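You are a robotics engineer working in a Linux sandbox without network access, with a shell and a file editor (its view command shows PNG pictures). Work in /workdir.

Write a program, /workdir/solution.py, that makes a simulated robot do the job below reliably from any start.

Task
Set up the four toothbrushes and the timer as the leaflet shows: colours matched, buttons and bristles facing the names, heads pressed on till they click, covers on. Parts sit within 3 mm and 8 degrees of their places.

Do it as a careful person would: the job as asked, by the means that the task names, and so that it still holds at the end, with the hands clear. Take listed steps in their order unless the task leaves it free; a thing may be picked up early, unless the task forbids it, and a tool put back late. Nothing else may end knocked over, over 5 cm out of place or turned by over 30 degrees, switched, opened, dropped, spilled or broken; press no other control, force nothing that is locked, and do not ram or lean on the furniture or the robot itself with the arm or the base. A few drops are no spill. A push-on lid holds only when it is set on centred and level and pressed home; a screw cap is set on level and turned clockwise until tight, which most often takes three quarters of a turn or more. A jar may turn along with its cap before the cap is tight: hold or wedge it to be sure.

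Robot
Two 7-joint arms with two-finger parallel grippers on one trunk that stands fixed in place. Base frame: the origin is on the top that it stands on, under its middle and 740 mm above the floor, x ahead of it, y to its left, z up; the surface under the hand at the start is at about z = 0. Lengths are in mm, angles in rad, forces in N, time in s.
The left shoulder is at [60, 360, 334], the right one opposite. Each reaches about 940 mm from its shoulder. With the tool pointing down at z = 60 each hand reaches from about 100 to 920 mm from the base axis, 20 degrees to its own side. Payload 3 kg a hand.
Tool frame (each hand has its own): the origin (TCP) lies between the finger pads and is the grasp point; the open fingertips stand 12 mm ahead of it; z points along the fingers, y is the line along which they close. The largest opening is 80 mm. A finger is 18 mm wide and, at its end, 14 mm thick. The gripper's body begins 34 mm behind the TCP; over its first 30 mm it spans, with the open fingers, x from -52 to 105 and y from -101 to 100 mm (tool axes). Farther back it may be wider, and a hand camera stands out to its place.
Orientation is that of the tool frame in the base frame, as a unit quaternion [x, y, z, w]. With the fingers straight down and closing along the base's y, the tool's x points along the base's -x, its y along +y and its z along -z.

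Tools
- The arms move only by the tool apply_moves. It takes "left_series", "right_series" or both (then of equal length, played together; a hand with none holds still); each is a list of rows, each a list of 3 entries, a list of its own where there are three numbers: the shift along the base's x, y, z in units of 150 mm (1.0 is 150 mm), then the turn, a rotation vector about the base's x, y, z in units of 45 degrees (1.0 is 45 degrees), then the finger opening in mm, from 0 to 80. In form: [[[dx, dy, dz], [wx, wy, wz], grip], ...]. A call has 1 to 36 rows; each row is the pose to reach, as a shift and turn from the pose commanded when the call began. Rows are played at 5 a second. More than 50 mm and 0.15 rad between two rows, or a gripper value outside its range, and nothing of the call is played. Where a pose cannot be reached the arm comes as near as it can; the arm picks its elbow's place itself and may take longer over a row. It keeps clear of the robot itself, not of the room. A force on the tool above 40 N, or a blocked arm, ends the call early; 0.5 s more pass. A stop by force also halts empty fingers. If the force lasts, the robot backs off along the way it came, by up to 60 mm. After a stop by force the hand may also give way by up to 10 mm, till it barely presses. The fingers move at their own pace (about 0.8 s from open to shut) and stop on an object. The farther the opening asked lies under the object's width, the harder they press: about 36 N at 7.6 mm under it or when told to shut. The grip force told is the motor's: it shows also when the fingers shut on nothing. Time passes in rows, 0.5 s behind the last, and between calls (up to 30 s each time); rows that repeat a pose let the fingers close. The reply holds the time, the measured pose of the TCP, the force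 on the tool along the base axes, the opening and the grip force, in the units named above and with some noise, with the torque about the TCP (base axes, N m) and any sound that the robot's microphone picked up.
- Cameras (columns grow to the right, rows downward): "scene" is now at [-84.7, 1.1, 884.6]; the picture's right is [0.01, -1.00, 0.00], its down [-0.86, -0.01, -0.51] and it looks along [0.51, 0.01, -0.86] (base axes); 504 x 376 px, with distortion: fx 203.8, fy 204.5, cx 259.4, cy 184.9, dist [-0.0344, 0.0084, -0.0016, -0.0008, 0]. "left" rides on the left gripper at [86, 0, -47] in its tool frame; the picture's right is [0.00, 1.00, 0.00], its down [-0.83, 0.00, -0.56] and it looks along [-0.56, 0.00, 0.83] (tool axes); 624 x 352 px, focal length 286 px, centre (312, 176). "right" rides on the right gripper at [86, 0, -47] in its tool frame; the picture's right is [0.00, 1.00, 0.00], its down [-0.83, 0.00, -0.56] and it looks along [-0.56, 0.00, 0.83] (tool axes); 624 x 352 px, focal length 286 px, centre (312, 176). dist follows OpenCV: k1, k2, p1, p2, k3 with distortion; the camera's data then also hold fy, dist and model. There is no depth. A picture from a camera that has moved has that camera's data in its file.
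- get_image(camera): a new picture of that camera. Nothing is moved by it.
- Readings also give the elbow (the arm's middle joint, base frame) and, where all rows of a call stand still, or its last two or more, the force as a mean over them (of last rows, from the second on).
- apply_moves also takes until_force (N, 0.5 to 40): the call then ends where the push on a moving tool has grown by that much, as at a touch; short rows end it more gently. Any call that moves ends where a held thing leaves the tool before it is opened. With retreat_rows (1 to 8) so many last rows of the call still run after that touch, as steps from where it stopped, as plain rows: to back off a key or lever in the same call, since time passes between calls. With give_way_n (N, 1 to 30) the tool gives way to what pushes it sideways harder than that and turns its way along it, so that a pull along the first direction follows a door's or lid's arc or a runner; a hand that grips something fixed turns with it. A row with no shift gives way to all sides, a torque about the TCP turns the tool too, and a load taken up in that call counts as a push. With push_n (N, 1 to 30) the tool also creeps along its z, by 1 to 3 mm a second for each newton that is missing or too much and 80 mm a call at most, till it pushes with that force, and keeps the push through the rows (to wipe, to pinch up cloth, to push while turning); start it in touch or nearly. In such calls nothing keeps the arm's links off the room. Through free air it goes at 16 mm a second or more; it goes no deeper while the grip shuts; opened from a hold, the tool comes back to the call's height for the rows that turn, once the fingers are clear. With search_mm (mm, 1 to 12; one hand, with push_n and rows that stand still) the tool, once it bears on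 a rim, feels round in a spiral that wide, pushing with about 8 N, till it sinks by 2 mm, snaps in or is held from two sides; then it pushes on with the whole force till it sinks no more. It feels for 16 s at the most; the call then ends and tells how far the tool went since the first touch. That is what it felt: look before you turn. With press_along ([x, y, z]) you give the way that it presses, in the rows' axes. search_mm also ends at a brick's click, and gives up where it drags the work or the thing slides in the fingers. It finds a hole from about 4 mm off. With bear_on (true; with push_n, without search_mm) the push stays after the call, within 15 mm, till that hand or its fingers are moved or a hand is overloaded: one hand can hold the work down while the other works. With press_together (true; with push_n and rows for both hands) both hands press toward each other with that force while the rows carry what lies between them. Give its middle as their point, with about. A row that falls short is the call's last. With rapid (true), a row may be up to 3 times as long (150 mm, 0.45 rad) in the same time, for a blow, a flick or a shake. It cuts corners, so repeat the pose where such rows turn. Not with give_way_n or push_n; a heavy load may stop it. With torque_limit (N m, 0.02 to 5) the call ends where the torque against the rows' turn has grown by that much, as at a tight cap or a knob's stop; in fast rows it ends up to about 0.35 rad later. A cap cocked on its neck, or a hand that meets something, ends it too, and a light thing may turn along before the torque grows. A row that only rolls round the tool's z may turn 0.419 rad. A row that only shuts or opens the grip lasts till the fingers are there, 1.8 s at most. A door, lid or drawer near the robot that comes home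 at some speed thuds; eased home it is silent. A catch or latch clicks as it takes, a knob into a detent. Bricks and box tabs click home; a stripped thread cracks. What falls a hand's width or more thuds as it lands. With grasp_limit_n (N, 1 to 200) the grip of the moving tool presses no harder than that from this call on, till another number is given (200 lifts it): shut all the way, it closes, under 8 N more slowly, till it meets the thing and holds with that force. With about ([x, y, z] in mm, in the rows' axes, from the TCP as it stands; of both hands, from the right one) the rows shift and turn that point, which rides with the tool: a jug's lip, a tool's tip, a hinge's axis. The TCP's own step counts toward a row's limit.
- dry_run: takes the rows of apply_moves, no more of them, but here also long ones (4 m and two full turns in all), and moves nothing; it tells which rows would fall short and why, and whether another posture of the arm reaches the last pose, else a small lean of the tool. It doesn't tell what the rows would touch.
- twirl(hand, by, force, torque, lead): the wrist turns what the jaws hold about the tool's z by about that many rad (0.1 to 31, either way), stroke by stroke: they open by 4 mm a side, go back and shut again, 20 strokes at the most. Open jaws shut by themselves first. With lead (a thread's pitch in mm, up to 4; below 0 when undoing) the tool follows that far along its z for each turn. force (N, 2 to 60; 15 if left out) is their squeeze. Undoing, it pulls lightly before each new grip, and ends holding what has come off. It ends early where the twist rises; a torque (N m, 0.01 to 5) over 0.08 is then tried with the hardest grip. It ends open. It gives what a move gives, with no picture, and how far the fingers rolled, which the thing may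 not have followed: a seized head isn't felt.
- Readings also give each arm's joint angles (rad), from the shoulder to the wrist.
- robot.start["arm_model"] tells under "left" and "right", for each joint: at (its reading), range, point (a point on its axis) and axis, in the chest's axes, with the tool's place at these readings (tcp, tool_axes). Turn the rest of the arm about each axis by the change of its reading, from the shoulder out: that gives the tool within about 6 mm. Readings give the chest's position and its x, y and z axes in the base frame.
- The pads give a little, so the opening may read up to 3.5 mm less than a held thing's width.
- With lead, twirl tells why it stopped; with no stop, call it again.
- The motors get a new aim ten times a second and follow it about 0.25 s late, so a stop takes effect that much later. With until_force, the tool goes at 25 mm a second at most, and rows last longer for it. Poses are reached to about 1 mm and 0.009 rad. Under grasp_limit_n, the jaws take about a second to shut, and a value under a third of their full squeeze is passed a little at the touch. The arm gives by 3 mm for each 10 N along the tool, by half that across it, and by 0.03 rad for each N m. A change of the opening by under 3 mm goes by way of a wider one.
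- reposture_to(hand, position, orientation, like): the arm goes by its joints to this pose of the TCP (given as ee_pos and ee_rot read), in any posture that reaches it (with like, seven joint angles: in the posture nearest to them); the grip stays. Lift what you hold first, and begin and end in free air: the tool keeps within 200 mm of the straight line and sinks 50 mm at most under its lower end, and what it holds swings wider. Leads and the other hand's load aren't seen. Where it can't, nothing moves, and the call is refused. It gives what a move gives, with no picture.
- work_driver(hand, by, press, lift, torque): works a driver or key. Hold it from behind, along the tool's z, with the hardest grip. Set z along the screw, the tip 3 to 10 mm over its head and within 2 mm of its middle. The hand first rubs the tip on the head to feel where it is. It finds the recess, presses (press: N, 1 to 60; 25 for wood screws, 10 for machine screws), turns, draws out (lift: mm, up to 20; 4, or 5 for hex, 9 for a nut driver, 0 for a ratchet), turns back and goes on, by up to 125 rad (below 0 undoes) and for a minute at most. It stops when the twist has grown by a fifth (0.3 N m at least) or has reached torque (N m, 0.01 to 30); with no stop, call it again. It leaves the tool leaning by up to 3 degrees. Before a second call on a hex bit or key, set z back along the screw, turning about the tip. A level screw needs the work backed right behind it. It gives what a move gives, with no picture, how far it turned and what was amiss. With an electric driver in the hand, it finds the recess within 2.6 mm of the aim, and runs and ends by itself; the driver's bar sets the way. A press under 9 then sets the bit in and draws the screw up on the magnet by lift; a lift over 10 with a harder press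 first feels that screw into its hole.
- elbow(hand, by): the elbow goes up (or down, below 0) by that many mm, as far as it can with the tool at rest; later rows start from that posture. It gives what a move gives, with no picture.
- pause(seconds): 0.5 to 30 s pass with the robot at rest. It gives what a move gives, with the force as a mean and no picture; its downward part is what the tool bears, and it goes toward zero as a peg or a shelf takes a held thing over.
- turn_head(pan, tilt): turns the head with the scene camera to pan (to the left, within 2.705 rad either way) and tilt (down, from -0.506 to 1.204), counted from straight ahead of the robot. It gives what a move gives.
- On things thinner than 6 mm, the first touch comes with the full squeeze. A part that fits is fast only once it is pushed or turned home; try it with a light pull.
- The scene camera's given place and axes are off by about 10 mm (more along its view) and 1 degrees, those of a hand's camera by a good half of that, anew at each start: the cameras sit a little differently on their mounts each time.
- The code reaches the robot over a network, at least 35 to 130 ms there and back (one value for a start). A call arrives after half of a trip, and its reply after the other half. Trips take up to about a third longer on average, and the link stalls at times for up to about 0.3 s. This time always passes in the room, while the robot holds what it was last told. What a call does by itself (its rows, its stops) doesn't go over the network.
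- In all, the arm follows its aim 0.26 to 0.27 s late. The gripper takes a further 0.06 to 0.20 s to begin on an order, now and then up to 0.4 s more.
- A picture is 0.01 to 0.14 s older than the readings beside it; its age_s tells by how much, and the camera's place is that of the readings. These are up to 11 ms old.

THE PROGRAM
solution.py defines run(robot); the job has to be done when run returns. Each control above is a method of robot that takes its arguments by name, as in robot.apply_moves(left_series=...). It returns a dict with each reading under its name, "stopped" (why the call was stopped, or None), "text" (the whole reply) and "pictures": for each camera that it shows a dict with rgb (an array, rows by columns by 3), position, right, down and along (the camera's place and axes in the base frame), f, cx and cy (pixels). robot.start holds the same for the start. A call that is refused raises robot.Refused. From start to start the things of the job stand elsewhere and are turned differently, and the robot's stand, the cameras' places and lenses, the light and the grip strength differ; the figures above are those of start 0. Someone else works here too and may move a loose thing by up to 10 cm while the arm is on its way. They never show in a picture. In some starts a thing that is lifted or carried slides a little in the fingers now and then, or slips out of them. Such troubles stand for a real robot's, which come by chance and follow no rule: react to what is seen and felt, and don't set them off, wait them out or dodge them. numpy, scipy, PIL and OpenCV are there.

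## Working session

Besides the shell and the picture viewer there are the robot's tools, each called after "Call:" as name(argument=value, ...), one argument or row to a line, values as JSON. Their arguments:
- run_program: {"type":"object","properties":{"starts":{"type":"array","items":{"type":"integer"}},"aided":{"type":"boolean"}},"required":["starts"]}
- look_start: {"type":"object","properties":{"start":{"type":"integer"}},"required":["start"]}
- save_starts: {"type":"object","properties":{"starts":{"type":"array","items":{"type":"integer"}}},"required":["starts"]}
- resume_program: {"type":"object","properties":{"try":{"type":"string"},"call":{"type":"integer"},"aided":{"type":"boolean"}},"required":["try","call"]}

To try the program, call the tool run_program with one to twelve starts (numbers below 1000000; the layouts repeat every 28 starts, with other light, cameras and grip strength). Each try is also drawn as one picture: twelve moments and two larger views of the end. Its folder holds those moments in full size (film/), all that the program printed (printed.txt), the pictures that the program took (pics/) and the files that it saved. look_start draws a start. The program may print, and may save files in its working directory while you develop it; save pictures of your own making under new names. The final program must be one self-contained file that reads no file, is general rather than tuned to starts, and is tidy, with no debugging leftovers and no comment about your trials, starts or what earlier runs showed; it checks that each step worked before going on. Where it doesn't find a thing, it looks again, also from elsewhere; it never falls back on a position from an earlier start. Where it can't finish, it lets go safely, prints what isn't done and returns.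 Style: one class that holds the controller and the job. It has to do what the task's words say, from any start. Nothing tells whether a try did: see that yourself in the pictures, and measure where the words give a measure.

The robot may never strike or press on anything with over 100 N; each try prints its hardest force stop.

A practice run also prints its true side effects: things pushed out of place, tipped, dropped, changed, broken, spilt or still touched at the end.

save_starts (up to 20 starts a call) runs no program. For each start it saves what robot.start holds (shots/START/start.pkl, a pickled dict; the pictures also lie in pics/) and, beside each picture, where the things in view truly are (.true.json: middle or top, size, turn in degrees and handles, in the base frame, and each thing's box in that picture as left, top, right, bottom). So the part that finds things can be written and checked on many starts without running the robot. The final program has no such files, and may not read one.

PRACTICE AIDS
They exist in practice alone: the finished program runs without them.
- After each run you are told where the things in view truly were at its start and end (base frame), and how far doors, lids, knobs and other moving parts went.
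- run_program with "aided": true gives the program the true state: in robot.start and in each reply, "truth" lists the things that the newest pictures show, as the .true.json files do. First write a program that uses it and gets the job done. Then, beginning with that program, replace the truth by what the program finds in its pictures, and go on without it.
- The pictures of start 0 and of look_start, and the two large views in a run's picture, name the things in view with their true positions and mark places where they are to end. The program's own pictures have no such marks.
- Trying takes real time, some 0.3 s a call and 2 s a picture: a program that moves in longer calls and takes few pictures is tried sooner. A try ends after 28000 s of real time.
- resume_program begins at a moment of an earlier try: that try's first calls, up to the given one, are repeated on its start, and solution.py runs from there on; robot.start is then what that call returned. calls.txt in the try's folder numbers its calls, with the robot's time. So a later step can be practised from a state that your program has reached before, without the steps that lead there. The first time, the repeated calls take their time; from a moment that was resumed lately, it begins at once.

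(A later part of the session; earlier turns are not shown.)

```bash
cd /workdir && cat src/e_job.py
```

```text
    # ------------------------------------------------------------------------------------ finding
    def survey(self):
        """Looks the table over, with both hands unless one holds a part, and after a trouble from other places."""
        views = []
        for hand in [self.hand] if self.load else sorted(HANDS, key=lambda hand: hand != self.hand):
            self.use(hand)
            for look in SURVEY:
                x, y, azimuth, pitch, distance = look + self.random.uniform(-1, 1, 5) * (40, 40, 25, 5, 20) * (self.troubles > 0)
                views += self.look_at((x, y * SIDE[hand], 0), azimuth * SIDE[hand], pitch, distance)
        return views

    def look_at_stand(self, height=30):
        return [view for along, azimuth, pitch, distance in STAND_LOOKS for view in
                self.look_at((self.stand.pose @ move(along, -25, height))[:3, 3], azimuth * SIDE[self.hand], pitch, distance)]

    def table(self):
        return (60, self.walls[1].pose[Y, 3]), (self.walls[2].pose[X, 3], self.walls[0].pose[Y, 3])

    def floor_at(self, points):
        """The height of the tray, stand or table under each point."""
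        heights = np.zeros(len(points))
        for thing, half_x, half_y, height in [(self.stand, 145, 50, 30)] + [(tray, 120, 100, 4) for tray in self.trays]:
            heights[(abs(transform(inv(thing.pose), points)[:, :2]) < (half_x, half_y)).all(1)] = height
        return heights

    def find_stand(self, views):
        pose = next(self.sweep(self.stand, views, yaws(4), ((60, -450), (600, 450)), 7))
        pose, score = self.climb(self.stand, pose, views, (4, 4, 0, 0, 0, 2))
        if score < 0.35:
            raise RuntimeError("the stand was not found")
        self.stand.pose = pose

    def find_room(self, views):
        """Finds the leaflet and the foot of each wall."""
        pose, _ = self.best_of(self.leaflet, [move(x, y) @ turn(Z, (angle - 90) * DEG) for x, y, angle in
                                              product(range(380, 620, 7), range(-200, 201, 20), range(-15, 16, 3))], views)
        pose, score = self.climb(self.leaflet, pose, views, (4, 8, 0, 0, 0, 1))
        self.leaflet.pose = pose if score > 0.4 else None
        for wall, angle, offsets, nearest in zip(self.walls, (0, 180, -90), ([390], [-390], [-400, 400]), (480, 480, 640)):
            pose, score = self.best_of(wall, [turn(Z, angle * DEG) @ move(offset, distance) for offset in offsets
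                                              for distance in range(nearest, 850, 5)], views)
            wall.pose = pose if score > 0.3 else wall.pose

    def find_trays(self, views):
        for tray, side, fixtures in zip(self.trays, (1, -1), (HANDLE_TRAY, HEAD_TRAY)):
            area = (150, min(50 * side, 600 * side)), (600, max(50 * side, 600 * side))
            pose = next(self.sweep(tray, views, turn(Z, -np.pi) @ yaws(6, 180), area, 8))
            tray.pose, score = self.climb(tray, pose, views, (4, 4, 0, 0, 0, 2))
            if score < 0.4:
                raise RuntimeError("a tray was not found")
            self.fit(tray, views, (8, 8, 0, 0, 0, 4))
            tray.bulk[5:] = [(move(x, y), radius, radius, 0, height, radius) for x, y, radius, height in fixtures]

    def guesses(self, part, views):
        """Rounds of poses for a part: first its places on a tray, then standing or lying anywhere.

        Each round comes with the share of the part's outline that would prove a pose."""
        if part.kind in TRAY_ROWS:
            number, y, z = TRAY_ROWS[part.kind]
            yield 0.28, [self.best_of(part, [self.trays[number].pose @ move(x + a, y + b, z)
                                             for x, a, b in product(ROW, (-3, 0, 3), (-3, 0, 3))], views)]
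        lying = move(z=KINDS[part.kind].radius) @ yaws(12) @ turn(X, np.pi / 2)
        searches = [(self.sweep(part, views, move()[None], self.table()), (2, 2, 0, 0, 0, 0)),
                    (self.sweep(part, views, lying, self.table()), (3, 3, 3, 4, 4, 4))]
        for _ in range(8):
            yield 0.45, [self.climb(part, next(places), views, spread) for places, spread in searches[:2 - (part.kind == "ring")]]

    def find_part(self, part, views):
        """Takes the guess whose outline the pictures bear out best, and tells whether that is beyond doubt."""
        found = [(0.15, None)]
        for proof, guesses in self.guesses(part, views):
            for part.pose, score in guesses:
                if score > 0.22:
                    found.append((self.refine(part, views, is_lying(part)), part.pose))
            support, part.pose = max(found, key=lambda option: option[0])
            if support > proof:
                return not is_lying(part)
        return False

    def find_parts(self, views):
        for part in [part for part in self.parts if part.pose is None and not self.find_part(part, views)]:
            if part.pose is not None and not self.inspect(part):
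                part.pose = None

    def find_on_seat(self):
        """Sees whether a missing part has fallen onto the seat that is next. It counts as loose there."""
        for kind, name in self.steps()[:1]:
            for part in [part for part in self.candidates(kind, name) if part.pose is None][:1]:
                part.pose, views = self.seats(kind, name)[0], self.look_at_stand(KINDS[kind].height)
                self.fit(part, views, (1, 1, 4, 0, 0, 0))
                if self.refine(part, views) < 0.4:
                    part.pose = None

    def refine(self, part, views, free=False):
        """Measures a part's pose closely and gives the share of its outline that the pictures bear out.

        Its height and slant are kept unless they are set free; then it may also lie the other way round."""
        before, rule, found = part.pose, KINDS[part.kind], []
        spin = {"handle": 4, "head": 10, "cover": 10}.get(part.kind, 0)
        spread = (3, 3, 3, 4, 4, spin) if free else (3, 3, 0, 0, 0, 4 if is_lying(part) else spin)
        spins = yaws(30 if spin > 4 and not part.seat and (free or not is_lying(part)) else 360, rule.period)
        trials = [before @ ends @ spun for ends, spun in product(ends_of(part)[:1 + free], spins)]
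        if free and part.kind == "cover":
            trials = [move(*middle_of(part)[:3, 3]) @ yaw @ turn(X, np.pi / 2) @ spun @ move(z=-rule.length / 2)
                      for yaw, spun in product(yaws(15, 180), yaws(90, 180))]
        for part.pose in trials:
            frame = middle_of(part) if free else move(*middle_of(part)[:3, 3])
            if part.kind == "handle":
                self.fit(part, views, spread[:5] + (0,), frame)
                self.face(part, views)
            found.append((self.fit(part, views, spread, frame), part.pose))
        support, part.pose = max(found, key=lambda option: option[0])
        part.pose = min(part.pose @ yaws(rule.period), key=lambda pose: apart(pose, before)[1])
        return support

    def confirm(self, part, views, free=False):
        """Measures a part and tells whether it is there. Right where it is expected, a faint outline will do."""
        expected = part.pose
        return self.refine(part, views, free) > (0.17 if apart(part.pose, expected)[0] < 2 else 0.3)

    def inspect(self, part):
        """Looks at a part from close by and from three sides; tells whether it is there."""
        middle, lying = middle_of(part)[:3, 3], is_lying(part)
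        self.use(HANDS[int(middle[Y] < 0)])
        across = np.arctan2(*part.pose[:2, Z] * (-1, 1)) / DEG % 180 if lying else 180
        views = [view for azimuth in (-85, 0, 85) for view in
                 self.look_at(middle, azimuth + across - 180 * (across > 90), 50 if lying else 62, 240)]
        if not (lying and views):
            return bool(views) and self.refine(part, views) > 0.35
        pose, found = self.climb(part, part.pose, views, (3, 3, 3, 4, 4, 4))[0], []
        for shift, ends in product(np.linspace(-0.6, 0.6, 13) * KINDS[part.kind].length, ends_of(part)):
            part.pose = pose @ move(z=shift) @ ends
            found.append((self.fit(part, views, (3, 3, 4, 4, 4, 0), middle_of(part)), part.pose))
        part.pose = max(found, key=lambda option: option[0])[1]
        support = self.refine(part, views, True)
        if part.kind == "cover" and self.is_reversed(part, views):
            part.pose = part.pose @ ends_of(part)[1]
        return support > 0.45

    def start_up(self):
        """Parks the arms, finds everything and calibrates the hand cameras on the stand."""
        for hand in HANDS:
            if abs(self.joints(hand) - PARKED).max() > 0.3:
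                self.hand = hand
                self.back_off()
                self.use(None)
        views = self.survey()
        self.find_stand(views)
        self.find_room(views)
        close = self.look_at_stand()
        self.use(HANDS[self.hand == "left"])
        close += self.look_at_stand()
        if self.calibrate(views + close) < 0.6:
            self.mounts = {hand: MOUNT for hand in HANDS}
            raise RuntimeError("the cameras could not be calibrated")
        self.find_room(views)
        self.find_trays(views)
        self.find_parts(views)

    def take_stock(self):
        """Looks everything over again and finds what is no longer where it was."""
        self.back_off()
        views, before = self.survey(), self.stand.pose
        if self.evidence(self.stand, [before], views)[0] < 0.6:
            self.find_stand(views)
        self.fit(self.stand, views, (3, 3, 0, 0, 0, 1.5))
        if apart(self.stand.pose, before)[0] < 1.5 and apart(self.stand.pose, before)[1] < 0.7:
            self.stand.pose = before
        for part in self.parts:
            if part.seat:
                part.pose = self.stand.pose @ inv(before) @ part.pose
        if not self.load:
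            self.find_trays(views)
            for part in self.parts:
                if not part.seat and part.pose is not None and self.evidence(part, [part.pose], views)[0] < 0.22:
                    part.pose = None
            self.find_on_seat()
            self.find_parts(views)

    # ----------------------------------------------------------------------------------- deciding
    def seated(self, kind, name):
        return next((part for part in self.parts if part.kind == kind and part.seat == name), None)

    def candidates(self, kind, name):
        """The parts that could still take a name's seat."""
        return [part for part in self.parts if part.kind == kind and not part.seat and part.colour in (name, "white", "aqua")]

    def steps(self):
        """What is not done yet, in the leaflet's order."""
        order = [("timer", "purple")] + list(product(("handle", "ring", "head", "cover"), LABELS))
        return [step for step in order if not self.seated(*step)]

    def seats(self, kind, name):
        """The poses in which a part of this kind sits rightly at a name's place."""
        rule = KINDS[kind]
        pose = self.stand.pose @ move(HOLES[name], 10.5, rule.height)
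        if rule.base != "stand":
            base = self.seated(rule.base, name).pose
            pose[:2, 3] = (base @ move(0, rule.offset))[:2, 3]
        return pose @ yaws(rule.period)

    def free_spots(self, near, radius):
        """Places on the bare table with room around them and well off the stand, the nearest first."""
        spots = np.mgrid[230:560:30, -480:481:30, 15:16].reshape(3, -1).T
        room = np.sort(distances(spots, self.obstacles(self.hand)), 1)[:, 1]
        room = np.minimum(room, distances(spots, np.array(prisms_of(self.stand, self.stand.pose)))[:, 0] - 25)
        spots = spots[(room > radius) & (self.floor_at(spots) == 0)]
        return [move(*spot[:2]) for spot in sorted(spots, key=lambda spot: norm(spot[:2] - near[:2]))]

    def plan_direct(self, part, name):
        """Plans a part's move to its seat with one grasp."""
        holds = [(hand, grasp) for hand, grasp in self.holds(part) if grasp.cost < ROUGH and not (self.load and self.attempts > 1)]
        return self.plan(part, None if self.load else part.pose, self.seats(part.kind, name), holds, name)

    def plan_aside(self, part, name=None):
        """Plans to stand a part on a free spot; given a name, so that a second grasp gets it to that seat.

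        A lying part that cannot be stood up from where it is, is laid on a free spot first."""
        pose, seats = None if self.load else part.pose, self.seats(part.kind, name) if name else []
        takers = [hold for hold in self.holds(part) if self.load or self.stance(part, pose, *hold).cost < np.inf]
        putters = [(hand, grasp) for hand, grasp in product(HANDS, KINDS[part.kind].grasps) if takers and grasp.cost < ROUGH
                   and any(self.stance(part, seat, hand, grasp).cost < np.inf for seat in seats)]
        if not takers or name and not putters:
            return None
        near, half = (part.pose + self.stand.pose)[:3, 3] / 2, KINDS[part.kind].length / 2
        options = [spot @ yaws(30) for spot in self.free_spots(near, 45)[::2]]
        if is_lying(part):
            lying = move(z=KINDS[part.kind].radius) @ turn(X, np.pi / 2) @ turn(Z, np.arctan2(*part.pose[Z, :2])) @ move(z=-half)
            options += [[spot @ yaw @ lying] for spot in self.free_spots(near, half + 20)[::3] for yaw in yaws(45)]
        for targets in options:
            plan = self.plan(part, pose, targets, takers)
            if plan and (not name or self.plan(part, plan.target, seats, putters)):
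                return plan
        return None

    def choose(self, kind, name):
        """Plans the next move for a step. A cover that the finished brushes would shut in is got out early."""
        brushes = prism(self.stand.pose @ move(0, 9), 124, 13, 0, 218)
        for cover in self.candidates("cover", name) if not self.load and kind != "cover" else []:
            if cover.pose is not None and all(self.stance(cover, cover.pose, *hold).cost > 25 for hold in self.holds(cover, [brushes])):
                plan = self.plan_aside(cover)
                if plan and plan.taking.cost < 20:
                    return plan
        parts = [self.load] if self.load else [part for part in self.candidates(kind, name) if part.pose is not None]
        if self.load and self.load.kind != kind:
            name = None
        ways = [(self.plan_direct, name), (self.plan_aside, name)] if name else []
        for planner, name in ways + [(self.plan_aside, None)]:
            plans = [plan for part in parts if name or self.load or is_lying(part) for plan in [planner(part, name)] if plan]
            if plans:
                return min(plans, key=lambda plan: plan.cost)
        raise RuntimeError(f"the {kind} cannot be reached" if parts else f"the {kind} was not found")

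    # ------------------------------------------------------------------------------------ working
    def pick(self, plan):
        """Takes a part from where it is seen to be; gives False if that calls for a new plan."""
        part, views = plan.part, []
        self.use(plan.hand)
        self.grip = plan.grasp.opening
        self.failed.append((plan.hand, part.pose @ plan.grasp.pose))
        self.travel(plan.taking.back.joints)
        self.set_grip(plan.grasp.opening)
        if not self.can_get_to(part.pose @ plan.grasp.pose, part):
            return False
        for distance, leeway in ((45, 8), (30, 4)):
            expected = part.pose
            views.append(self.snap())
            if not self.confirm(part, views) or self.fit(part, views[-1:], np.zeros(6)) < 0.15:
                part.pose = None
                raise RuntimeError(f"the {part.kind} is not where it was seen")
            shift, angle = apart(part.pose, expected)
            if shift > leeway or angle > 8:
                self.failed.pop()
                return False
            tool = part.pose @ plan.grasp.pose
            self.settle(tool @ move(z=-distance), distance / 45)
        if not self.glide(tool, 8, until_force=5) and apart(self.tool(), tool)[0] > 3:
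            raise RuntimeError(f"the fingers met something on the way to the {part.kind}")
        self.settle(tool, 0.4)
        self.set_grip(0)
        if abs(self.opening() - plan.grasp.width) > plan.grasp.play:
            raise RuntimeError(f"the fingers did not close well on the {part.kind}")
        self.failed.pop()
        pose = inv(part.pose) @ self.tool_in(self.snap())
        centred = pose @ move(y=(inv(pose) @ move(z=pose[Z, 3]))[Y, 3])
        self.load, self.grasp, self.attempts = part, Record(**{**vars(plan.grasp), "pose": centred}), 0
        self.glide(move(z=plan.taking.above.hover) @ self.tool(), 15)
        return True

    def measure_hold(self, view):
        """Sees how the part sits between the fingers, and takes that over where it has slid or turned."""
        part, tool = self.load, self.tool_in(view)
        expected = part.pose
        frame = tool @ turn(Y, np.arctan2(*self.grasp.pose[Z, [X, Z]]))
        if part.kind == "handle":
            self.face(part, [view])
        spread = 0.3, 0.2, 2, 0.3, min(1.5, KINDS[part.kind].length / 40), 4 * (part.kind == "handle")
        if self.fit(part, [view], spread, frame) < 0.3:
            part.pose = expected
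        elif apart(part.pose, expected)[0] < 1.2:
            part.pose = expected @ turn(Z, heading(inv(expected) @ part.pose))
        self.grasp.pose = inv(part.pose) @ tool

    def aim(self, plan):
        """Looks at the held part and at what is to take it, and gives the part's target anew."""
        view, rule = self.snap(), KINDS[self.load.kind]
        self.measure_hold(view)
        if not plan.name:
            return plan.target
        base = self.stand if rule.base == "stand" else self.seated(rule.base, plan.name)
        before = base.pose
        if self.fit(base, [view], (0.3, 0.3, 0, 0, 0, 0.05)) < 0.15:
            base.pose = before
            if len(self.edges(base, view, 2)) > 30 and not self.attempts:
                raise RuntimeError(f"the {base.kind} is not where it was seen")
        return min(self.seats(self.load.kind, plan.name), key=lambda pose: apart(pose, plan.target)[1])

    def insert(self, target, rule):
        """Slides the held part home and tells whether it felt so. Caught on the rim, it is tried a little aside."""
        self.clicked = False
        for radius, angle in [(0, 0)] + list(product((1, 2), np.arange(6) * np.pi / 3)):
            tool = move(radius * np.cos(angle), radius * np.sin(angle)) @ target @ self.grasp.pose
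            if self.glide(move(z=rule.depth + 4) @ tool, 4, until_force=4):
                self.settle(move(z=rule.depth + 4) @ tool)
            self.glide(move(z=-6) @ tool, 2, until_force=rule.force)
            if self.tool()[Z, 3] - tool[Z, 3] < rule.depth - 4.5:
                break
            self.glide(move(z=4) @ self.tool())
        else:
            raise RuntimeError(f"the {self.load.kind} does not go in")
        if self.load.kind != "head":
            return abs(self.tool()[Z, 3] - tool[Z, 3]) < 4
        for _ in range(2):
            self.glide(move(z=-12) @ tool, 2, until_force=14)
            if self.clicked:
                return True
        raise RuntimeError("the head did not click")

    def verify(self, part, views):
        """Sees whether a part is where it was put. One that sits badly counts as loose again, except a
        head: its handle would come along with it."""
        target = part.pose
        if not self.confirm(part, views):
            part.pose = target
            if not self.inspect(part):
                part.pose = part.seat = None
                raise RuntimeError(f"the {part.kind} did not stay where it was put")
        if part.seat and part.kind != "head":
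            shift, angle = min((apart(part.pose, seat) for seat in self.seats(part.kind, part.seat)), key=lambda error: error[1])
            if shift > 2.5 or angle > 4.5 and KINDS[part.kind].period > 15:
                part.seat = None

    def put(self, plan):
        """Carries the held part to its target, sets it down or home and sees that it sits rightly."""
        part = self.load
        self.failed.append((self.hand, plan.target @ self.grasp.pose))
        self.travel(plan.putting.above.joints)
        if not self.can_get_to(move(z=-3) @ plan.target @ self.grasp.pose, part):
            raise RuntimeError(f"the arm cannot bring the {part.kind} to its place")
        self.failed.pop()
        near = move(z=38) @ self.aim(plan) @ self.grasp.pose
        if not self.glide(near, 5, until_force=8):
            raise RuntimeError(f"the {part.kind} met something above its place")
        self.settle(near, 1)
        target = self.aim(plan)
        if plan.name:
            home = self.insert(target, KINDS[part.kind])
        else:
            home = not self.glide(move(z=-8) @ target @ self.grasp.pose, 2, until_force=3)
        self.load, part.pose, part.seat = None, target, plan.name
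        self.set_grip(self.grasp.opening)
        tool, views = self.tool(), []
        for distance in (40, plan.putting.back.hover):
            self.glide(tool @ move(z=-distance), 15)
            views.append(self.snap())
        self.verify(part, views)
        if not home:
            part.seat = None

    def back_off(self):
        """Gets the hand up and clear after a failed step."""
        if self.load:
            self.attempts += 1
        elif self.hand and self.grip < 80:
            self.set_grip(min(80, max(self.grip, self.opening() + 11)))
        if self.hand and self.tool()[Z, 3] < 260:
            self.glide(move(z=HOVERS[1]) @ self.tool(), 15, until_force=15)

    def advance(self):
        """Does the next thing; gives False when there is none. The handles are looked over before the
        rings go on, and the timer and the covers at the end."""
        kind, name = (self.steps() or [(None, None)])[0]
        due = {"ring": ("handle",), None: ("timer", "cover")}.get(kind)
        if due and due not in self.reviewed:
            self.reviewed.add(due)
            views = self.look_at_stand(70 if kind else 140)
            for part in self.parts:
                if part.kind in due:
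                    self.verify(part, views)
        elif kind:
            plan = self.choose(kind, name)
            if self.load or self.pick(plan):
                self.put(plan)
        else:
            return False
        return True

    def finish(self):
        """Stands a part that is still held on the table, and takes the hands away."""
        if self.load or self.steps():
            self.back_off()
        plan = self.load and self.plan_aside(self.load)
        if plan:
            self.put(plan)
        elif self.load:
            self.glide(move(z=-self.tool()[Z, 3]) @ self.tool(), 5, until_force=3)
            self.load = None
            self.back_off()
        self.use(None)

    def run(self):
        looking, failures = self.start_up, (RuntimeError, self.robot.Refused)
        for _ in range(90):
            try:
                if looking:
                    looking()
                looking = None
                if not self.advance():
                    break
            except failures as trouble:
                print("Trouble:", trouble)
                looking, self.troubles = looking or self.take_stock, self.troubles + 1
                if self.troubles > 11:
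                    break
        try:
            self.finish()
        except failures as trouble:
            print("Trouble:", trouble)
        for kind, name in self.steps():
            print(f"Not done: the {kind} at the {'middle' if kind == 'timer' else name} place")


def run(robot):
    Station(robot).run()
```

```bash
cd /workdir && cat dr sm lg lt; cat dev2/hooks.py dev2/drops.py; cat dev2/replay.py dev2/refind.py; ls runs 2>/dev/null | tail -30; ls
```

```text
#!/usr/bin/env python3
"""dr runglob : what follows each drop, in short"""
import sys,re,glob
for run in sorted(sum([glob.glob('/workdir/runs/'+a) for a in sys.argv[1:]],[])):
    print('==',run.split('/')[-1]); on=0; last=''; row=''
    for l in open(run+'/log.txt'):
        l=re.sub(r'-?0\.0\b','0',l.strip().replace('np.float64','')); w=l.split()
        if not w: continue
        if w[0]=='DROP' or 'slip' in w[1:2] and not on: on=1; print(row+'\n'*bool(row)+' '.join(w[:3]),end=' '); row=''
        if not on: continue
        t=''
        if w[0]=='find': t='F:%s%s'%(w[1][:2],w[2][0])
        elif w[2:3]==['refine']:
            m=re.search(r'\[(.*?)\].*?(TRUE d\[(.*?)\] yaw \S+( tilt \d+)?|$)',l); d=max(abs(float(x)) for x in m[3].split()) if m[3] else 0
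            t='%s:r%s'%(w[1],w[6][1:])+('(%.0f)'%d if d>1.5 else '')+(m[4] or '').replace(' tilt ','t')
        elif w[0]=='plan': t='P'+re.sub(r"[(')]|,|\[.*\]",'',' '.join(w[1:-2])).replace('left','L').replace('right','R').replace(' ','')[:11]
        elif w[0]=='!!': t='!!'+' '.join(w[-3:])
        elif w[0]=='insert':
            t='I'+w[1][0]
            if w[1]=='True': on=0
        if t and len(row)<330: row+=' '+t
    print(row)
#!/usr/bin/env python3
"""sm run : one line per step"""
import sys,re,glob
for run in sorted(sum([glob.glob('/workdir/runs/'+a) for a in sys.argv[1:]],[])):
    print('==',run.split('/')[-1]); row=None
    for l in open(run+'/log.txt'):
        w=l.split()
        if not w: continue
        if w[0]=='STEP':
            if row: print(row)
            row='%s %s %s'%(w[1],w[2][0],w[3])
        elif row is None: continue
        elif w[0]=='plan': row+=' P'+(re.sub(r"np.float64|[(')]|,|\[.*\]",'',' '.join(w[1:-1])).replace('left','L').replace('right','R').replace(' ','')[:12])
        elif 'refine' in w[2:3] and w[1]!='p18':
            m=re.search(r'TRUE d\[(.*?)\] yaw (\S+)',l); row+=' r%s'%w[6][1:]
            if m:
                d=max(abs(float(x)) for x in m[1].split())
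                if d>1.3: row+='(%.0f)'%d
        elif 'hold' in w[2:3]:
            m=re.search(r'TRUE d\[(.*?)\]',l); u=re.search(r'used (\S+) (\S+)',l); row+=' h%s'%w[4][1:]+('u'+u[1] if float(u[1]) else '')
            if m:
                d=max(abs(float(x)) for x in m[1].split())
                if d>1.3: row+='(%.0f)'%d
        elif w[0]=='aim': row+=' a'+w[2][1:]
        elif w[0]=='insert': row+=' I%s%s%s z%s'%(w[3],w[1][0],'c'*(w[5]=='True'),w[9])
        elif w[0]=='!!': row+=' !!'+' '.join(w[2:])
        elif w[0]=='find': row+=' F'+w[1][:2]
    print(row[:400] if row else None)
#!/bin/bash
# lg run from to : short log
sed -n "${2:-1},${3:-\$}p" /workdir/runs/$1/log.txt | sed 's/apply_moves stopped stopped in row/row/; s/the force on the tool changed by as much as was asked; the *//; s/ heard None//; s/np.float64//; s/ (\(left\|right\) hand)://; s/-\?0\.0\b/0/g' | grep -v 'posture off' | cut -c1-${W:-170}
#!/usr/bin/env python3
import sys,re,glob
for run in sorted(sum([glob.glob('/workdir/runs/'+a) for a in sys.argv[1:]],[])):
    print('==',run.split('/')[-1]); row=''; on=0
    for l in open(run+'/log.txt'):
        l=re.sub(r'-?0\.0\b','0',l.strip().replace('np.float64','')); w=l.split(); t=''
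        if not w: continue
        if w[0]=='STEP':
            if row: print(row)
            row=w[1]; on=0
        if w[0]=='DROP': on=1
        if w[0]=='!!': t='!!'+' '.join(w[-3:])
        elif not on: continue
        elif w[0]=='find': t='F:%s%s'%(w[1][:2],w[2][0])
        elif w[2:3]==['refine']:
            m=re.search(r'\[(.*?)\].*?(TRUE d\[(.*?)\] yaw \S+( tilt \d+)?|$)',l); d=max(abs(float(x)) for x in m[3].split()) if m[3] else 0
            t='%s:r%s'%(w[1],w[6][1:])+('(%.0f)'%d if d>1.5 else '')+(m[4] or '').replace(' tilt ','t')
        elif w[0]=='plan': t='P'+re.sub(r"[(')]|,|\[.*\]",'',' '.join(w[1:-2])).replace('left','L').replace('right','R').replace(' ','').replace('None','')[:11]
        elif w[0]=='insert': t='OK'
        elif 'stopped' in w[2:3] and 'as much' not in l and 'None' not in w[3]: t='STOP'+w[0]
        if t and len(row)<420: row+=' '+t
    print(row)


# ---- development hooks
import pickle as _pickle, time as _time, traceback as _tb
np.set_printoptions(suppress=True, precision=1, linewidth=200)
_LOG = []; _REC = []; _TRUTH = {}
def _log(*a): _LOG.append(' '.join(str(x) for x in a))
def _six(p): return 'None' if p is None else '[%s]' % ' '.join('%.1f' % x for x in np.r_[p[:3, 3], rotation_vector(p) / DEG])
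def _nm(t): return t.kind + ':' + str(t.colour)
def _wrap(name, after=None, before=None):
    f = getattr(Station, name)
    def g(self, *a, **k):
        ctx = before(self, *a, **k) if before else None
        try: r = f(self, *a, **k)
        except RuntimeError as e:
            if name == 'call': _call(self, dict(self.state), None, *a, **k); _log('  #%d slip' % self.n, self.state['text'][-200:].replace('\n', ' | '))
            if name in ('advance', 'start_up', 'take_stock', 'finish'): _log('!!', name, e)
            raise
        except Exception as e:
            if name == 'call': _log('  refused', a, str(e)[:80], k.get('like') and np.round(k['like'], 2).tolist())
            raise
        if after: after(self, r, ctx, *a, **k)
        return r
    setattr(Station, name, g)
def _call(self, r, ctx, name, **k):
    self.n = getattr(self, 'n', 0) + 1
    _REC.append((name, k, _slim(r)))
    if name == 'get_image': self.pic = getattr(self, 'pic', 0) + 1
    if r.get('stopped') or r.get('heard'): _log('  #%d' % self.n, name, 'stopped', str(r.get('stopped'))[:90], 'heard', r.get('heard'), 'z', r.get(self.hand + '_ee_pos'), 'F', r.get(self.hand + '_wrist_force'), 'open', r.get(self.hand + '_opening'))
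    if name == 'dry_run' and 'short' in r['text']: _log('  dry', r['text'][:140])
    if r.get('truth'): self.truth = r['truth']
def _slim(r): return {k: ({c: {a: b for a, b in p.items() if a != 'rgb'} for c, p in v.items()} if k == 'pictures' and v else v) for k, v in r.items()}
def _true(self, t):
    if t.pose is None or t.kind not in KINDS or not getattr(self, 'truth', None): return ''
    c = (t.pose @ move(0, -2 * (t.kind == 'head'), KINDS[t.kind].length / 2))[:3, 3]
    e = [x for x in self.truth if x['name'].endswith(t.kind) and 'centre' in x]
    if not e: return ''
    e = min(e, key=lambda x: norm(c - x['centre']))
    return 'TRUE d%s yaw %s' % (c - e['centre'], e.get('yaw')) + (' tilt %s' % e['tilt'] if e.get('tilt') else '')
_wrap('call', _call)
_fit = Station.fit
def _f(self, thing, *a, **k):
    p = thing.pose; r = _fit(self, thing, *a, **k); self.fits = getattr(self, 'fits', [])[-20:] + [(r, p, thing.pose)]; return r
Station.fit = _f
def _best(self, n0): return max(self.fits[-n0:], key=lambda x: x[0])[0]
def _rb(self, part, views, free=0): self.fits = []; return part.pose
_wrap('refine', lambda s, r, c, part, views, free=0: _log('  #%d p%d refine' % (s.n, s.pic), _nm(part), 'T', 'sup %.2f' % max(x[0] for x in s.fits), _six(part.pose), 'moved %.1f' % apart(c, part.pose)[0], _true(s, part)), _rb)
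_wrap('measure_hold', lambda s, r, c, v: _log('  #%d p%d hold' % (s.n, s.pic), 'sup %.2f' % s.fits[-1][0], 'fit', _six(inv(s.fits[-1][1]) @ s.fits[-1][2]), 'used %.1f %.1f' % apart(s.fits[-1][1], s.load.pose), 'open', s.opening(), _true(s, s.load)))
_wrap('aim', lambda s, r, c, plan: _log('  aim sup %.2f' % s.fits[-1][0], 'moved', (s.fits[-1][2] - s.fits[-1][1])[:2, 3].round(2), _six(r)))
_wrap('choose', lambda s, r, c, *a: _log('  plan', (r.hand, r.name, round(r.cost, 1), _six(r.grasp.pose @ DOWN)), r.part.kind, '%.1fs' % (_time.time() - c)), lambda *a: _time.time())
_wrap('advance', None, lambda s: _log('STEP', *(s.steps() or [('end', 'end')])[0], '#%d t=%.0f' % (s.n, s.state['t'])))
for _m in ('start_up', 'take_stock', 'finish'): _wrap(_m)
_wrap('insert', lambda s, r, c, target, rule: _log('  insert', r, 'calls', s.n - c, 'click', s.clicked, 'err', _six(inv(target) @ s.tool() @ inv(s.grasp.pose))), lambda s, *a: s.n)
_wrap('calibrate', lambda s, r, c, v: _log('cal', r, _six(s.stand.pose), *[_six(inv(MOUNT) @ m) for m in s.mounts.values()]))
_wrap('find_part', lambda s, r, c, part, v: _log('  find', _nm(part), r, _six(part.pose), part.pose is not None and '%.2f' % s.evidence(part, [part.pose], v)[0]))
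_wrap('route', lambda s, r, c, a, b, cl: _time.time() - c > 3 and _log('  route', len(r), '%.1fs' % (_time.time() - c)), lambda *a: _time.time())
_wrap('travel', lambda s, r, c, goal: abs(s.joints(s.hand) - goal).max() > .5 and _log('  #%d posture off' % s.n, (s.joints(s.hand) - goal).round(2)))
_run = run
def run(robot):
    t = _time.time()
    try: _run(robot)
    except Exception: _log(_tb.format_exc()); print(_tb.format_exc()[-120:])
    finally:
        open('log.txt', 'w').write('\n'.join(_LOG) + '\n'); _pickle.dump((_slim(robot.start), _REC), open('rec.pkl', 'wb')); print('real', round(_time.time() - t))

# ---- simulated drops
def _drop(self, phase):
    if not hasattr(self, 'drops'):
        rng = np.random.default_rng(int(abs(self.robot.start['left_ee_pos'][0] * 10 + self.robot.start['pictures']['scene']['position'][1] * 100)))
        self.drops = {k: rng.choice(['low', 'lift', 'way', 'over'], p=[.2, .3, .25, .25]) for k in rng.choice(list(KINDS), 3, replace=False, p=[.14, .2, .2, .23, .23])}
        self.skip = {k: 0 if k == 'timer' else rng.integers(3) for k in KINDS}
    if self.load and self.drops.get(self.load.kind) == phase and sum(p.kind == self.load.kind and bool(p.seat) for p in self.parts) >= self.skip[self.load.kind]:
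        del self.drops[self.load.kind]; _log('DROP', _nm(self.load), phase, self.tool()[:3, 3])
        for g in (self.opening() + 8, 0): r = self.robot.apply_moves(**{self.hand + '_series': [[[0, 0, 0], [0, 0, 0], g]] * 3})
        self.call('pause', seconds=.5)
_glide = Station.glide
def _g(self, goal, *a, **k):
    if self.load and not getattr(self, 'lifted', 0):
        self.lifted = 1
        if getattr(self, 'drops', None) is None: _drop(self, '')
        if self.drops.get(self.load.kind) == 'low': _glide(self, move(z=25) @ self.tool()); _drop(self, 'low')
        r = _glide(self, goal, *a, **k); _drop(self, 'lift'); return r
    if not self.load: self.lifted = 0
    return _glide(self, goal, *a, **k)
Station.glide = _g
_leg = Station.leg
def _l(self, a, b):
    if self.load and self.drops.get(self.load.kind) == 'way' and norm(a[:6] - b[:6]) > .3: _leg(self, a, (a + b) / 2); _drop(self, 'way'); a = (a + b) / 2
    return _leg(self, a, b)
Station.leg = _l
_wrap('insert', None, lambda s, *a: _drop(s, 'over'))
"""Replays a recorded try offline; keeps every view and the things' poses at that time."""
import sys,glob,pickle,os,copy,time; sys.path.insert(0,'/workdir')
import numpy as np
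from PIL import Image, ImageDraw
import clean as M
from clean import *
np.set_printoptions(suppress=True,precision=2,linewidth=170)
def six(p): return np.r_[p[:3,3],rotation_vector(p)/DEG]
def pics(run): return [f for f in sorted(glob.glob(run+'/pics/*.png'),key=lambda f:int(os.path.basename(f).split('_')[0])) if 'scene' not in f and '/000_' not in f]
def load(run):
    """A Station with all views of the run (s.views[p], p as in the log), calibrated."""
    run=run if '/' in run else glob.glob('/workdir/runs/'+run)[0]
    start,rec=pickle.load(open(run+'/rec.pkl','rb'))[:2]; s=Station(Record(start=start)); s.views=[None]; fs=pics(run); s.rec=rec
    for n,(name,k,r) in enumerate(rec,1):
        s.state.update(r)
        if name=='get_image':
            s.hand=k['camera']; f=fs[len(s.views)-1]
            s.views.append(Lazy(s,f,r['pictures'][s.hand],dict(s.state),s.hand,n,r.get('truth')))
    for v in s.views[1:19]: v.get()
    line=[l for l in open(run+'/log.txt') if l.startswith('cal')][0]; P=[np.array(x.split(']')[0].split(),float) for x in line.split('[')[1:]]
    f='/tmp/cal_'+os.path.basename(run)
    if os.path.exists(f): s.mounts,s.stand.pose=pickle.load(open(f,'rb'))
    else:
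        s.stand.pose=twist(per_radian(P[0])); s.mounts={h:MOUNT@twist(per_radian(p)) for h,p in zip(HANDS,P[1:])}; s.calibrate([v.get() for v in s.views[1:19]]); pickle.dump((s.mounts,s.stand.pose),open(f,'wb'))
    s.log=open(run+'/log.txt').read().splitlines()
    return s
class Lazy:
    def __init__(z,s,f,pic,state,hand,n,truth): z.__dict__.update(locals()); z.v=None
    def get(z):
        if z.v is None:
            z.s.state,z.s.hand=z.state,z.hand; z.v=z.s.new_view(dict(z.pic,rgb=np.array(Image.open(z.f).convert('RGB'))))
        return z.v
def overlay(s,view,things,c=None,half=60,sc=4,edges=None,lines=True):
    cv,sh=s.render(view,things)
    if c is None: c=s.project(view,inv(s.camera(view))@things[-1].pose,np.array([[0,0,KINDS[things[-1].kind].length/2]]))[0]
    x0,y0=int(c[0])-half,int(c[1])-half
    im=Image.fromarray(view.image.astype('u1')).crop((x0,y0,x0+2*half,y0+2*half)).resize((int(2*half*sc),)*2,Image.BICUBIC); dr=ImageDraw.Draw(im)
    for p in sh if lines else []:
        q=(p.pixels-[x0,y0]+.5)*sc
        if abs(q).max()<1e4: dr.line([tuple(a) for a in np.r_[q,q[:1]]],fill=(255,255,0))
    for e in edges if edges is not None else []:
        q=(e[3:5]-[x0,y0]+.5)*sc
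        if e[7]>.1: dr.ellipse([*(q-1),*(q+1)],fill=(255,0,0) if e[7]>.4 else (0,0,255))
    return im.rotate(180)
def sheet(ims,cols,f='/tmp/a.png'):
    w=max(i.width for i in ims);h=max(i.height for i in ims); o=Image.new('RGB',(w*cols,h*((len(ims)+cols-1)//cols)))
    for k,i in enumerate(ims): o.paste(i,(w*(k%cols),h*(k//cols)))
    o.save(f)
if __name__=='__main__':
    run=glob.glob('/workdir/runs/'+sys.argv[1])[0]; fs=pics(run); sc=float(sys.argv[2]); box=eval(os.environ.get('BOX','(0,0,624,352)'))
    ims=[Image.open(fs[int(p)-1]).rotate(180).crop(box) for p in sys.argv[4:]]; ims=[i.resize((int(i.width*sc),int(i.height*sc)),Image.BICUBIC) for i in ims]
    for i,p in zip(ims,sys.argv[4:]): ImageDraw.Draw(i).text((3,3),p,fill=(255,255,0))
    sheet(ims,int(sys.argv[3]))
def setup(run):
    s=load(run); f='/tmp/set_'+run
    if os.path.exists(f):
        for t,(p,b) in zip(s.things,pickle.load(open(f,'rb'))): t.pose,t.bulk=p,b
    else:
        v=[x.get() for x in s.views[1:11]]; s.find_room(v); s.find_trays(v); s.inspect=lambda p:True; s.find_parts(v); pickle.dump([(t.pose,t.bulk) for t in s.things],open(f,'wb'))
    return s
def why(s,part,pose,hand,g):
    rooms=s.obstacles(hand,leave_out=part); ob=np.vstack([rooms,*prisms_of(part,pose)]); names=['foot','mast','cam','base','base','col','col']+['table','shelf']+['should']+['idle']*4
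    for t in s.things:
        if t.pose is not None and t is not part and t is not s.load: names+=[t.kind]*len(t.bulk)
    names+=['self']*9; tool=pose@g.pose
    for k,goal in enumerate((tool, tool @ move(z=-65), move(z=65) @ tool)):
        c,j=s.reach(hand,goal,g.opening,ob)
        if not len(postures(hand,goal)): return 'noik%d'%k
        if c==np.inf: return '%s%d'%(names[s.gaps([goal] if j is None else link_poses(hand,j),g.opening,ob).argmin()],k)
    return 'ok'
from replay import *
# run, kind, colour, last survey picture, true centre
cases=[('024_start2018','cover','aqua',83,(310,-227,10)),('024_start2021','cover','aqua',104,(420,37,10)),('023_start1029','cover','aqua',173,(289,172,9)),
('024_start2024','handle','blue',60,(319,134,34)),('024_start2024','handle','green',178,(490,182,13)),('024_start2027','handle','blue',45,(525,207,13)),('024_start2027','handle','orange',193,(496,363,13))]
for run,kind,colour,p,true in [cases[int(k)] for k in sys.argv[1:]]:
    t0=time.time(); s=setup(run); del_=s.__dict__.pop('inspect',None)
    v=[x.get() for x in s.views[p-9:p+1]]; close=[x.get() for x in s.views[p+1:p+4]]
    for t in s.parts:
        if t.pose is not None and s.evidence(t,[t.pose],v)[0]<.22: t.pose=None
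    part=[t for t in s.parts if t.kind==kind and t.colour==colour and t.pose is None][0]
    print(run,p,kind,'missing',[(t.kind,t.colour) for t in s.parts if t.pose is None])
    r=s.find_part(part,v); print('  find',r,part.pose is not None and (six(part.pose),middle_of(part)[:3,3]-true))
    if part.pose is None: continue
    it=iter(close); s.look_at=lambda *a:[next(it)]; s.use=lambda h:None
    r=s.inspect(part); print('  inspect',r,six(part.pose),'err',middle_of(part)[:3,3]-true,'axis',part.pose[:3,Z],'sup %.2f'%s.fit(part,close,np.zeros(6)),'%.0fs'%(time.time()-t0),flush=True)
    sheet([overlay(s,c,[part],half=90 if kind=='handle' else 40,sc=2 if kind=='handle' else 4.5) for c in close],3,'/tmp/r_%s_%d.png'%(run,p)); del s,v,close
023_start1035
024_start2018
024_start2021
024_start2024
024_start2027
025_start3024
025_start3025
025_start3027
025_start3029
025_start3033
025_start3038
025_start3039
025_start3042
025_start3043
025_start3044
026_start3026
026_start3028
026_start3037
026_start3041
026_start3043
027_start4004
027_start4011
027_start4012
027_start4014
027_start4016
027_start4020
027_start4025
027_start4026
027_start4028
027_start4030
build.sh
clean.py
dev
dev2
dr
lg
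lt
pics
pl
runs
shots
sm
solution.py
src
start0
```

```bash
cd /workdir && ./dr '027_start4026' | cut -c1-220 | head -120
```

```text
== 027_start4026
#200 slip 2.3]  !!of the fingers p49:r.07(57) p49:r.58 F:haT PLpink8.8 p50:r.71 p51:r.67
DROP handle:pink way  !!of the fingers p66:r.07(57) p66:r.13(73) p66:r.68(30)t90 F:haF p66:r.78 F:riT p69:r.79t90 PLpink15.7 p70:r.70(2)t90 p71:r.68(2)t90 IF p76:r.13(39)t90 p79:r.13(39)t90 !!it was put p93:r.12(39)t90 p
```

```bash
cd /workdir && grep -n 'DROP\|slip\|!!' runs/027_start4026/log.txt | head -30; n=$(grep -n DROP runs/027_start4026/log.txt | head -1 | cut -d: -f1); W=230 ./lg 027_start4026 $((n-22)) $((n+45))
```

```text
67:  #200 slip 2.3] | left joints allow a turn about the tool's z of: [3.665, -2.269] | chest position: [-0.0, -0.1, 334.0] | chest axes: [[1.0, 0.0, 0.0], [0.0, 1.0, 0.0], [0.0, 0.0, 1.0]] | head pan, tilt: [-0.122, 1.166]
68:!! advance a part slipped out of the fingers
76:DROP handle:pink way [347.7 261.3 300.1]
77:  #285 slip 0.002, 2.45, 0.0, 1.939, 0.002] | right_elbow: [-213.6, -361.4, 513.8] | chest position: [-0.0, -0.1, 334.0] | chest axes: [[1.0, 0.0, 0.0], [0.0, 1.0, 0.0], [0.0, 0.0, 1.0]] | head pan, tilt: [-0.122, 1.166]
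78:!! advance a part slipped out of the fingers
97:!! advance the handle did not stay where it was put
128:!! advance the handle is not where it was seen
137:!! advance the handle was not found
148:!! advance the handle was not found
156:!! advance the handle was not found
167:!! advance the handle was not found
177:!! advance the handle was not found
188:!! advance the handle was not found
201:!! advance the handle was not found
213:!! advance the handle was not found
  #136 p26 refine handle:blue T sup 0.63 [349.7 307.0 4.0 0 0 -90.7] moved 0.3 TRUE d[-0.3  0.   0. ] yaw -90
  #140 p27 refine handle:blue T sup 0.67 [349.4 307.1 4.0 0 0 -90] moved 0.3 TRUE d[-0.6  0.1  0. ] yaw -90
  #160 p29 hold sup 0.49 fit [-0.5 0.2 -0.5 0 0.2 -0.7] used 0 0.7 open 24.2 TRUE d[-0.1  0.4 -0.2] yaw -169.0 tilt 1
  aim sup 0.84 moved [ 0.1 -0.2] [318.3 131.1 8.0 0 0 -169.7]
  #164 p30 hold sup 0.45 fit [-0.5 0.2 -0.4 0 0.3 0.3] used 0 0.3 open 24.2 TRUE d[-0.5  1.   0. ] yaw -169.0
  aim sup 0.83 moved [-0.2 -0. ] [318.1 131.1 8.0 0 0 -169.7]
  #170 row 17 z [318.8, 131.9, 121.2] F [0.3, -0.9, 0.4] open 24.2
  insert True calls 6 click False err [-0.8 -0.3 0.2 0.1 0 -0.4]
  #177 p32 refine handle:blue T sup 0.64 [318.6 132.0 8.0 0 0 -169.3] moved 1.0 TRUE d[-0.4  1.  -0. ] yaw -170
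STEP handle pink #177 t=272
  plan ('left', 'pink', (8.5), '[0 0 113.0 -23.5 23.5 87.8]') handle 3.9s
  #183 p33 refine handle:pink T sup 0.71 [349.5 419.0 4.0 0 0 -89.8] moved 0.4 TRUE d[-0.5  0.  -0. ] yaw -90
  #187 p34 refine handle:pink T sup 0.68 [349.5 419.1 4.0 0 0 -89.6] moved 0.1 TRUE d[-0.5  0.1 -0. ] yaw -90
  #200 slip 2.3] | left joints allow a turn about the tool's z of: [3.665, -2.269] | chest position: [0, -0.1, 334.0] | chest axes: [[1.0, 0, 0], [0, 1.0, 0], [0, 0, 1.0]] | head pan, tilt: [-0.122, 1.166]
!! advance a part slipped out of the fingers
  #253 p49 refine handle:pink T sup 0.07 [262.4 126.2 9.1 0 0 -103.5] moved 4.5 TRUE d[-56.6  -4.8   1.1] yaw -170
  #253 p49 refine handle:pink T sup 0.58 [349.4 419.5 4.0 0 0 -89.6] moved 4.4 TRUE d[-0.6  0.5  0. ] yaw -91.0
  find handle:pink True [349.4 419.5 4.0 0 0 -89.6] 0.61
STEP handle pink #253 t=384
  plan ('left', 'pink', (8.8), '[0 0 113.0 -23.5 23.5 87.8]') handle 5.6s
  #263 p50 refine handle:pink T sup 0.71 [349.3 419.6 4.0 0 0 -89.4] moved 0.1 TRUE d[-0.7  0.6  0. ] yaw -91.0
  #269 p51 refine handle:pink T sup 0.67 [349.1 419.5 4.0 0 0 -88.7] moved 0.2 TRUE d[-0.9  0.5  0. ] yaw -91.0
DROP handle:pink way [347.7 261.3 300.1]
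  #285 slip 0.002, 2.45, 0, 1.939, 0.002] | right_elbow: [-213.6, -361.4, 513.8] | chest position: [0, -0.1, 334.0] | chest axes: [[1.0, 0, 0], [0, 1.0, 0], [0, 0, 1.0]] | head pan, tilt: [-0.122, 1.166]
!! advance a part slipped out of the fingers
  #337 p66 refine handle:pink T sup 0.07 [262.2 120.4 9.6 0 0 -100.8] moved 0.6 TRUE d[-56.8 -10.6   1.6] yaw -170
  #337 p66 refine handle:pink T sup 0.13 [276.8 336.4 4.0 0 0 130.7] moved 2.8 TRUE d[-73.2 -25.6   0. ] yaw -90
  #337 p66 refine handle:pink T sup 0.68 [293.8 432.9 15.4 88.1 -3.0 -7.9] moved 10.5 TRUE d[ -4.1 -30.5   1. ] yaw 173.0 tilt 90
  find handle:pink False [293.8 432.9 15.4 88.1 -3.0 -7.9] 0.55
  #337 p66 refine ring:green T sup 0.78 [226.9 423.5 4.0 0 0 0] moved 0.9 TRUE d[-0.1 -0.5  0. ] yaw 76.0
  find ring:green True [226.9 423.5 4.0 0 0 0] 0.77
  #350 p69 refine handle:pink T sup 0.79 [279.8 317.1 17.6 -15.8 -126.2 -127.1] moved 0.1 TRUE d[-0.2  0.6  0.6] yaw 173.0 tilt 90
STEP handle pink #350 t=547
  plan ('left', 'pink', (15.7), '[0 9.0 113.0 -46.7 46.7 80.9]') handle 1.2s
  #357 p70 refine handle:pink T sup 0.70 [279.8 318.8 17.6 -15.9 -126.2 -127.2] moved 1.7 TRUE d[-0.1  2.2  0.6] yaw 173.0 tilt 90
  #361 p71 refine handle:pink T sup 0.68 [279.8 318.9 17.6 -15.9 -126.2 -127.2] moved 0.1 TRUE d[-0.1  2.3  0.6] yaw 173.0 tilt 90
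  #377 p73 hold sup 0.05 fit [0.5 0 1.3 0 0 2.9] used 0 0 open 23.1 TRUE d[  2.4 -23.5  -6.9] yaw 123.0 tilt 44
  aim sup 0.84 moved [-0.  -0.2] [263.0 120.9 8.0 0 0 -169.7]
  #383 p74 hold sup 0.05 fit [0.5 -0.4 1.6 -0.2 0 3.1] used 0 0 open 23.1 TRUE d[  2.2 -23.2  -5.9] yaw 122.0 tilt 43
  aim sup 0.75 moved [-0.2  0.3] [262.8 121.2 8.0 0 0 -169.7]
  insert False calls 6 click False err [0.9 0.4 -6.7 0 -0.2 0.1]
  #396 p76 refine handle:pink T sup 0.13 [263.8 121.1 8.0 0 0 -169.6] moved 1.0 TRUE d[  4.8 -23.9  39. ] yaw -174.0 tilt 90
  #405 p79 refine handle:pink T sup 0.13 [262.7 114.9 8.0 0 0 -173.8] moved 6.3 TRUE d[  3.7 -30.1  39. ] yaw -174.0 tilt 90
!! advance the handle did not stay where it was put
  #458 p93 refine handle:pink T sup 0.12 [258.4 114.7 8.1 0 0 -172.6] moved 8.4 TRUE d[ -0.6 -30.3  39.1] yaw -174.0 tilt 90
  #458 p93 refine handle:pink T sup 0.20 [252.6 198.8 0 0 0 -128.8] moved 5.6 TRUE d[-6.4 53.8 31. ] yaw -174.0 tilt 90
  #458 p93 refine handle:pink T sup 0.52 [262.9 102.0 41.8 -77.4 57.0 64.3] moved 15.1 TRUE d[-2.7 30.7 -0.5] yaw -174.0 tilt 90
  find handle:pink False [262.9 102.0 41.8 -77.4 57.0 64.3] 0.49
  #471 p96 refine handle:pink T sup 0.66 [251.9 217.9 43.0 67.1 -77.9 83.3] moved 0.3 TRUE d[ 0.2 -0.7 -0.7] yaw -174.0 tilt 90
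STEP handle pink #471 t=750
  plan ('left', None, (16.8), '[8.7 -2.3 113.0 63.5 -8.4 153.3]') handle 38.9s
  #476 p97 refine handle:pink T sup 0.68 [252.2 218.6 43.0 67.2 -77.9 83.4] moved 0.7 TRUE d[ 0.6 -0.  -0.7] yaw -174.0 tilt 90
  #480 p98 refine handle:pink T sup 0.64 [251.9 218.6 43.0 67.2 -77.9 83.4] moved 0.3 TRUE d[ 0.4  0.  -0.7] yaw -174.0 tilt 90
  refused ('reposture_to',) it found no way there; nothing moved [0.7, -0.1, 0.12, 2.46, 0.71, 1.31, -2.45]
  #501 p100 hold sup 0.61 fit [-1.9 0.9 0.3 0.4 0.9 -2.3] used 2.1 2.5 open 22.8 TRUE d[-0.8  0.3  0.2] yaw 31.0 tilt 1
  aim sup 0.61 moved [-2.1 -0.1] [230 0 0 0 0 30]
  #506 p101 hold sup 0.58 fit [-0.6 0 0 0 0.3 -0.2] used 0 0.2 open 22.8 TRUE d[-0.5  0.2 -0.2] yaw 33.0
  aim sup 0.58 moved [-0.5 -0.3] [230 0 0 0 0 30]
  #507 row 17 z [238.9, 1.6, 122.0] F [0.8, -0.5, 0.7] open 21.7
  #514 p103 refine handle:pink T sup 0.58 [231.4 0 0 0 0 31.6] moved 1.4 TRUE d[ 0.4 -0.   0. ] yaw 33.0
STEP handle pink #514 t=830
  plan ('right', 'pink', (9.2), '[0 0 113.0 -19.6 25.6 73.2]') handle 11.5s
  #524 p104 refine handle:pink T sup 0.67 [230.7 -0.1 0 0 0 31.6] moved 0.7 TRUE d[-0.3 -0.1  0. ] yaw 33.0
  #529 p105 refine handle:pink T sup 0.69 [230.7 0 0 0 0 32.3] moved 0.1 TRUE d[-0.3 -0.   0. ] yaw 33.0
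  #548 p107 hold sup 0.70 fit [0.8 -0.5 0.6 -0.1 -0.4 1.0] used 0 1.0 open 23.8 TRUE d[ 0.5  0.6 -0.5] yaw -169.0 tilt 1
  aim sup 0.84 moved [ 0.  -0.1] [262.8 121.1 8.0 0 0 -169.7]
  #552 p108 hold sup 0.72 fit [0.9 -0.4 0.7 -0.1 -0.4 -0.2] used 1.3 0.5 open 23.8 TRUE d[-0.1  0.5  1.2] yaw -170
  aim sup 0.84 moved [ 0.1 -0.1] [262.8 120.9 8.0 0 0 -169.7]
```

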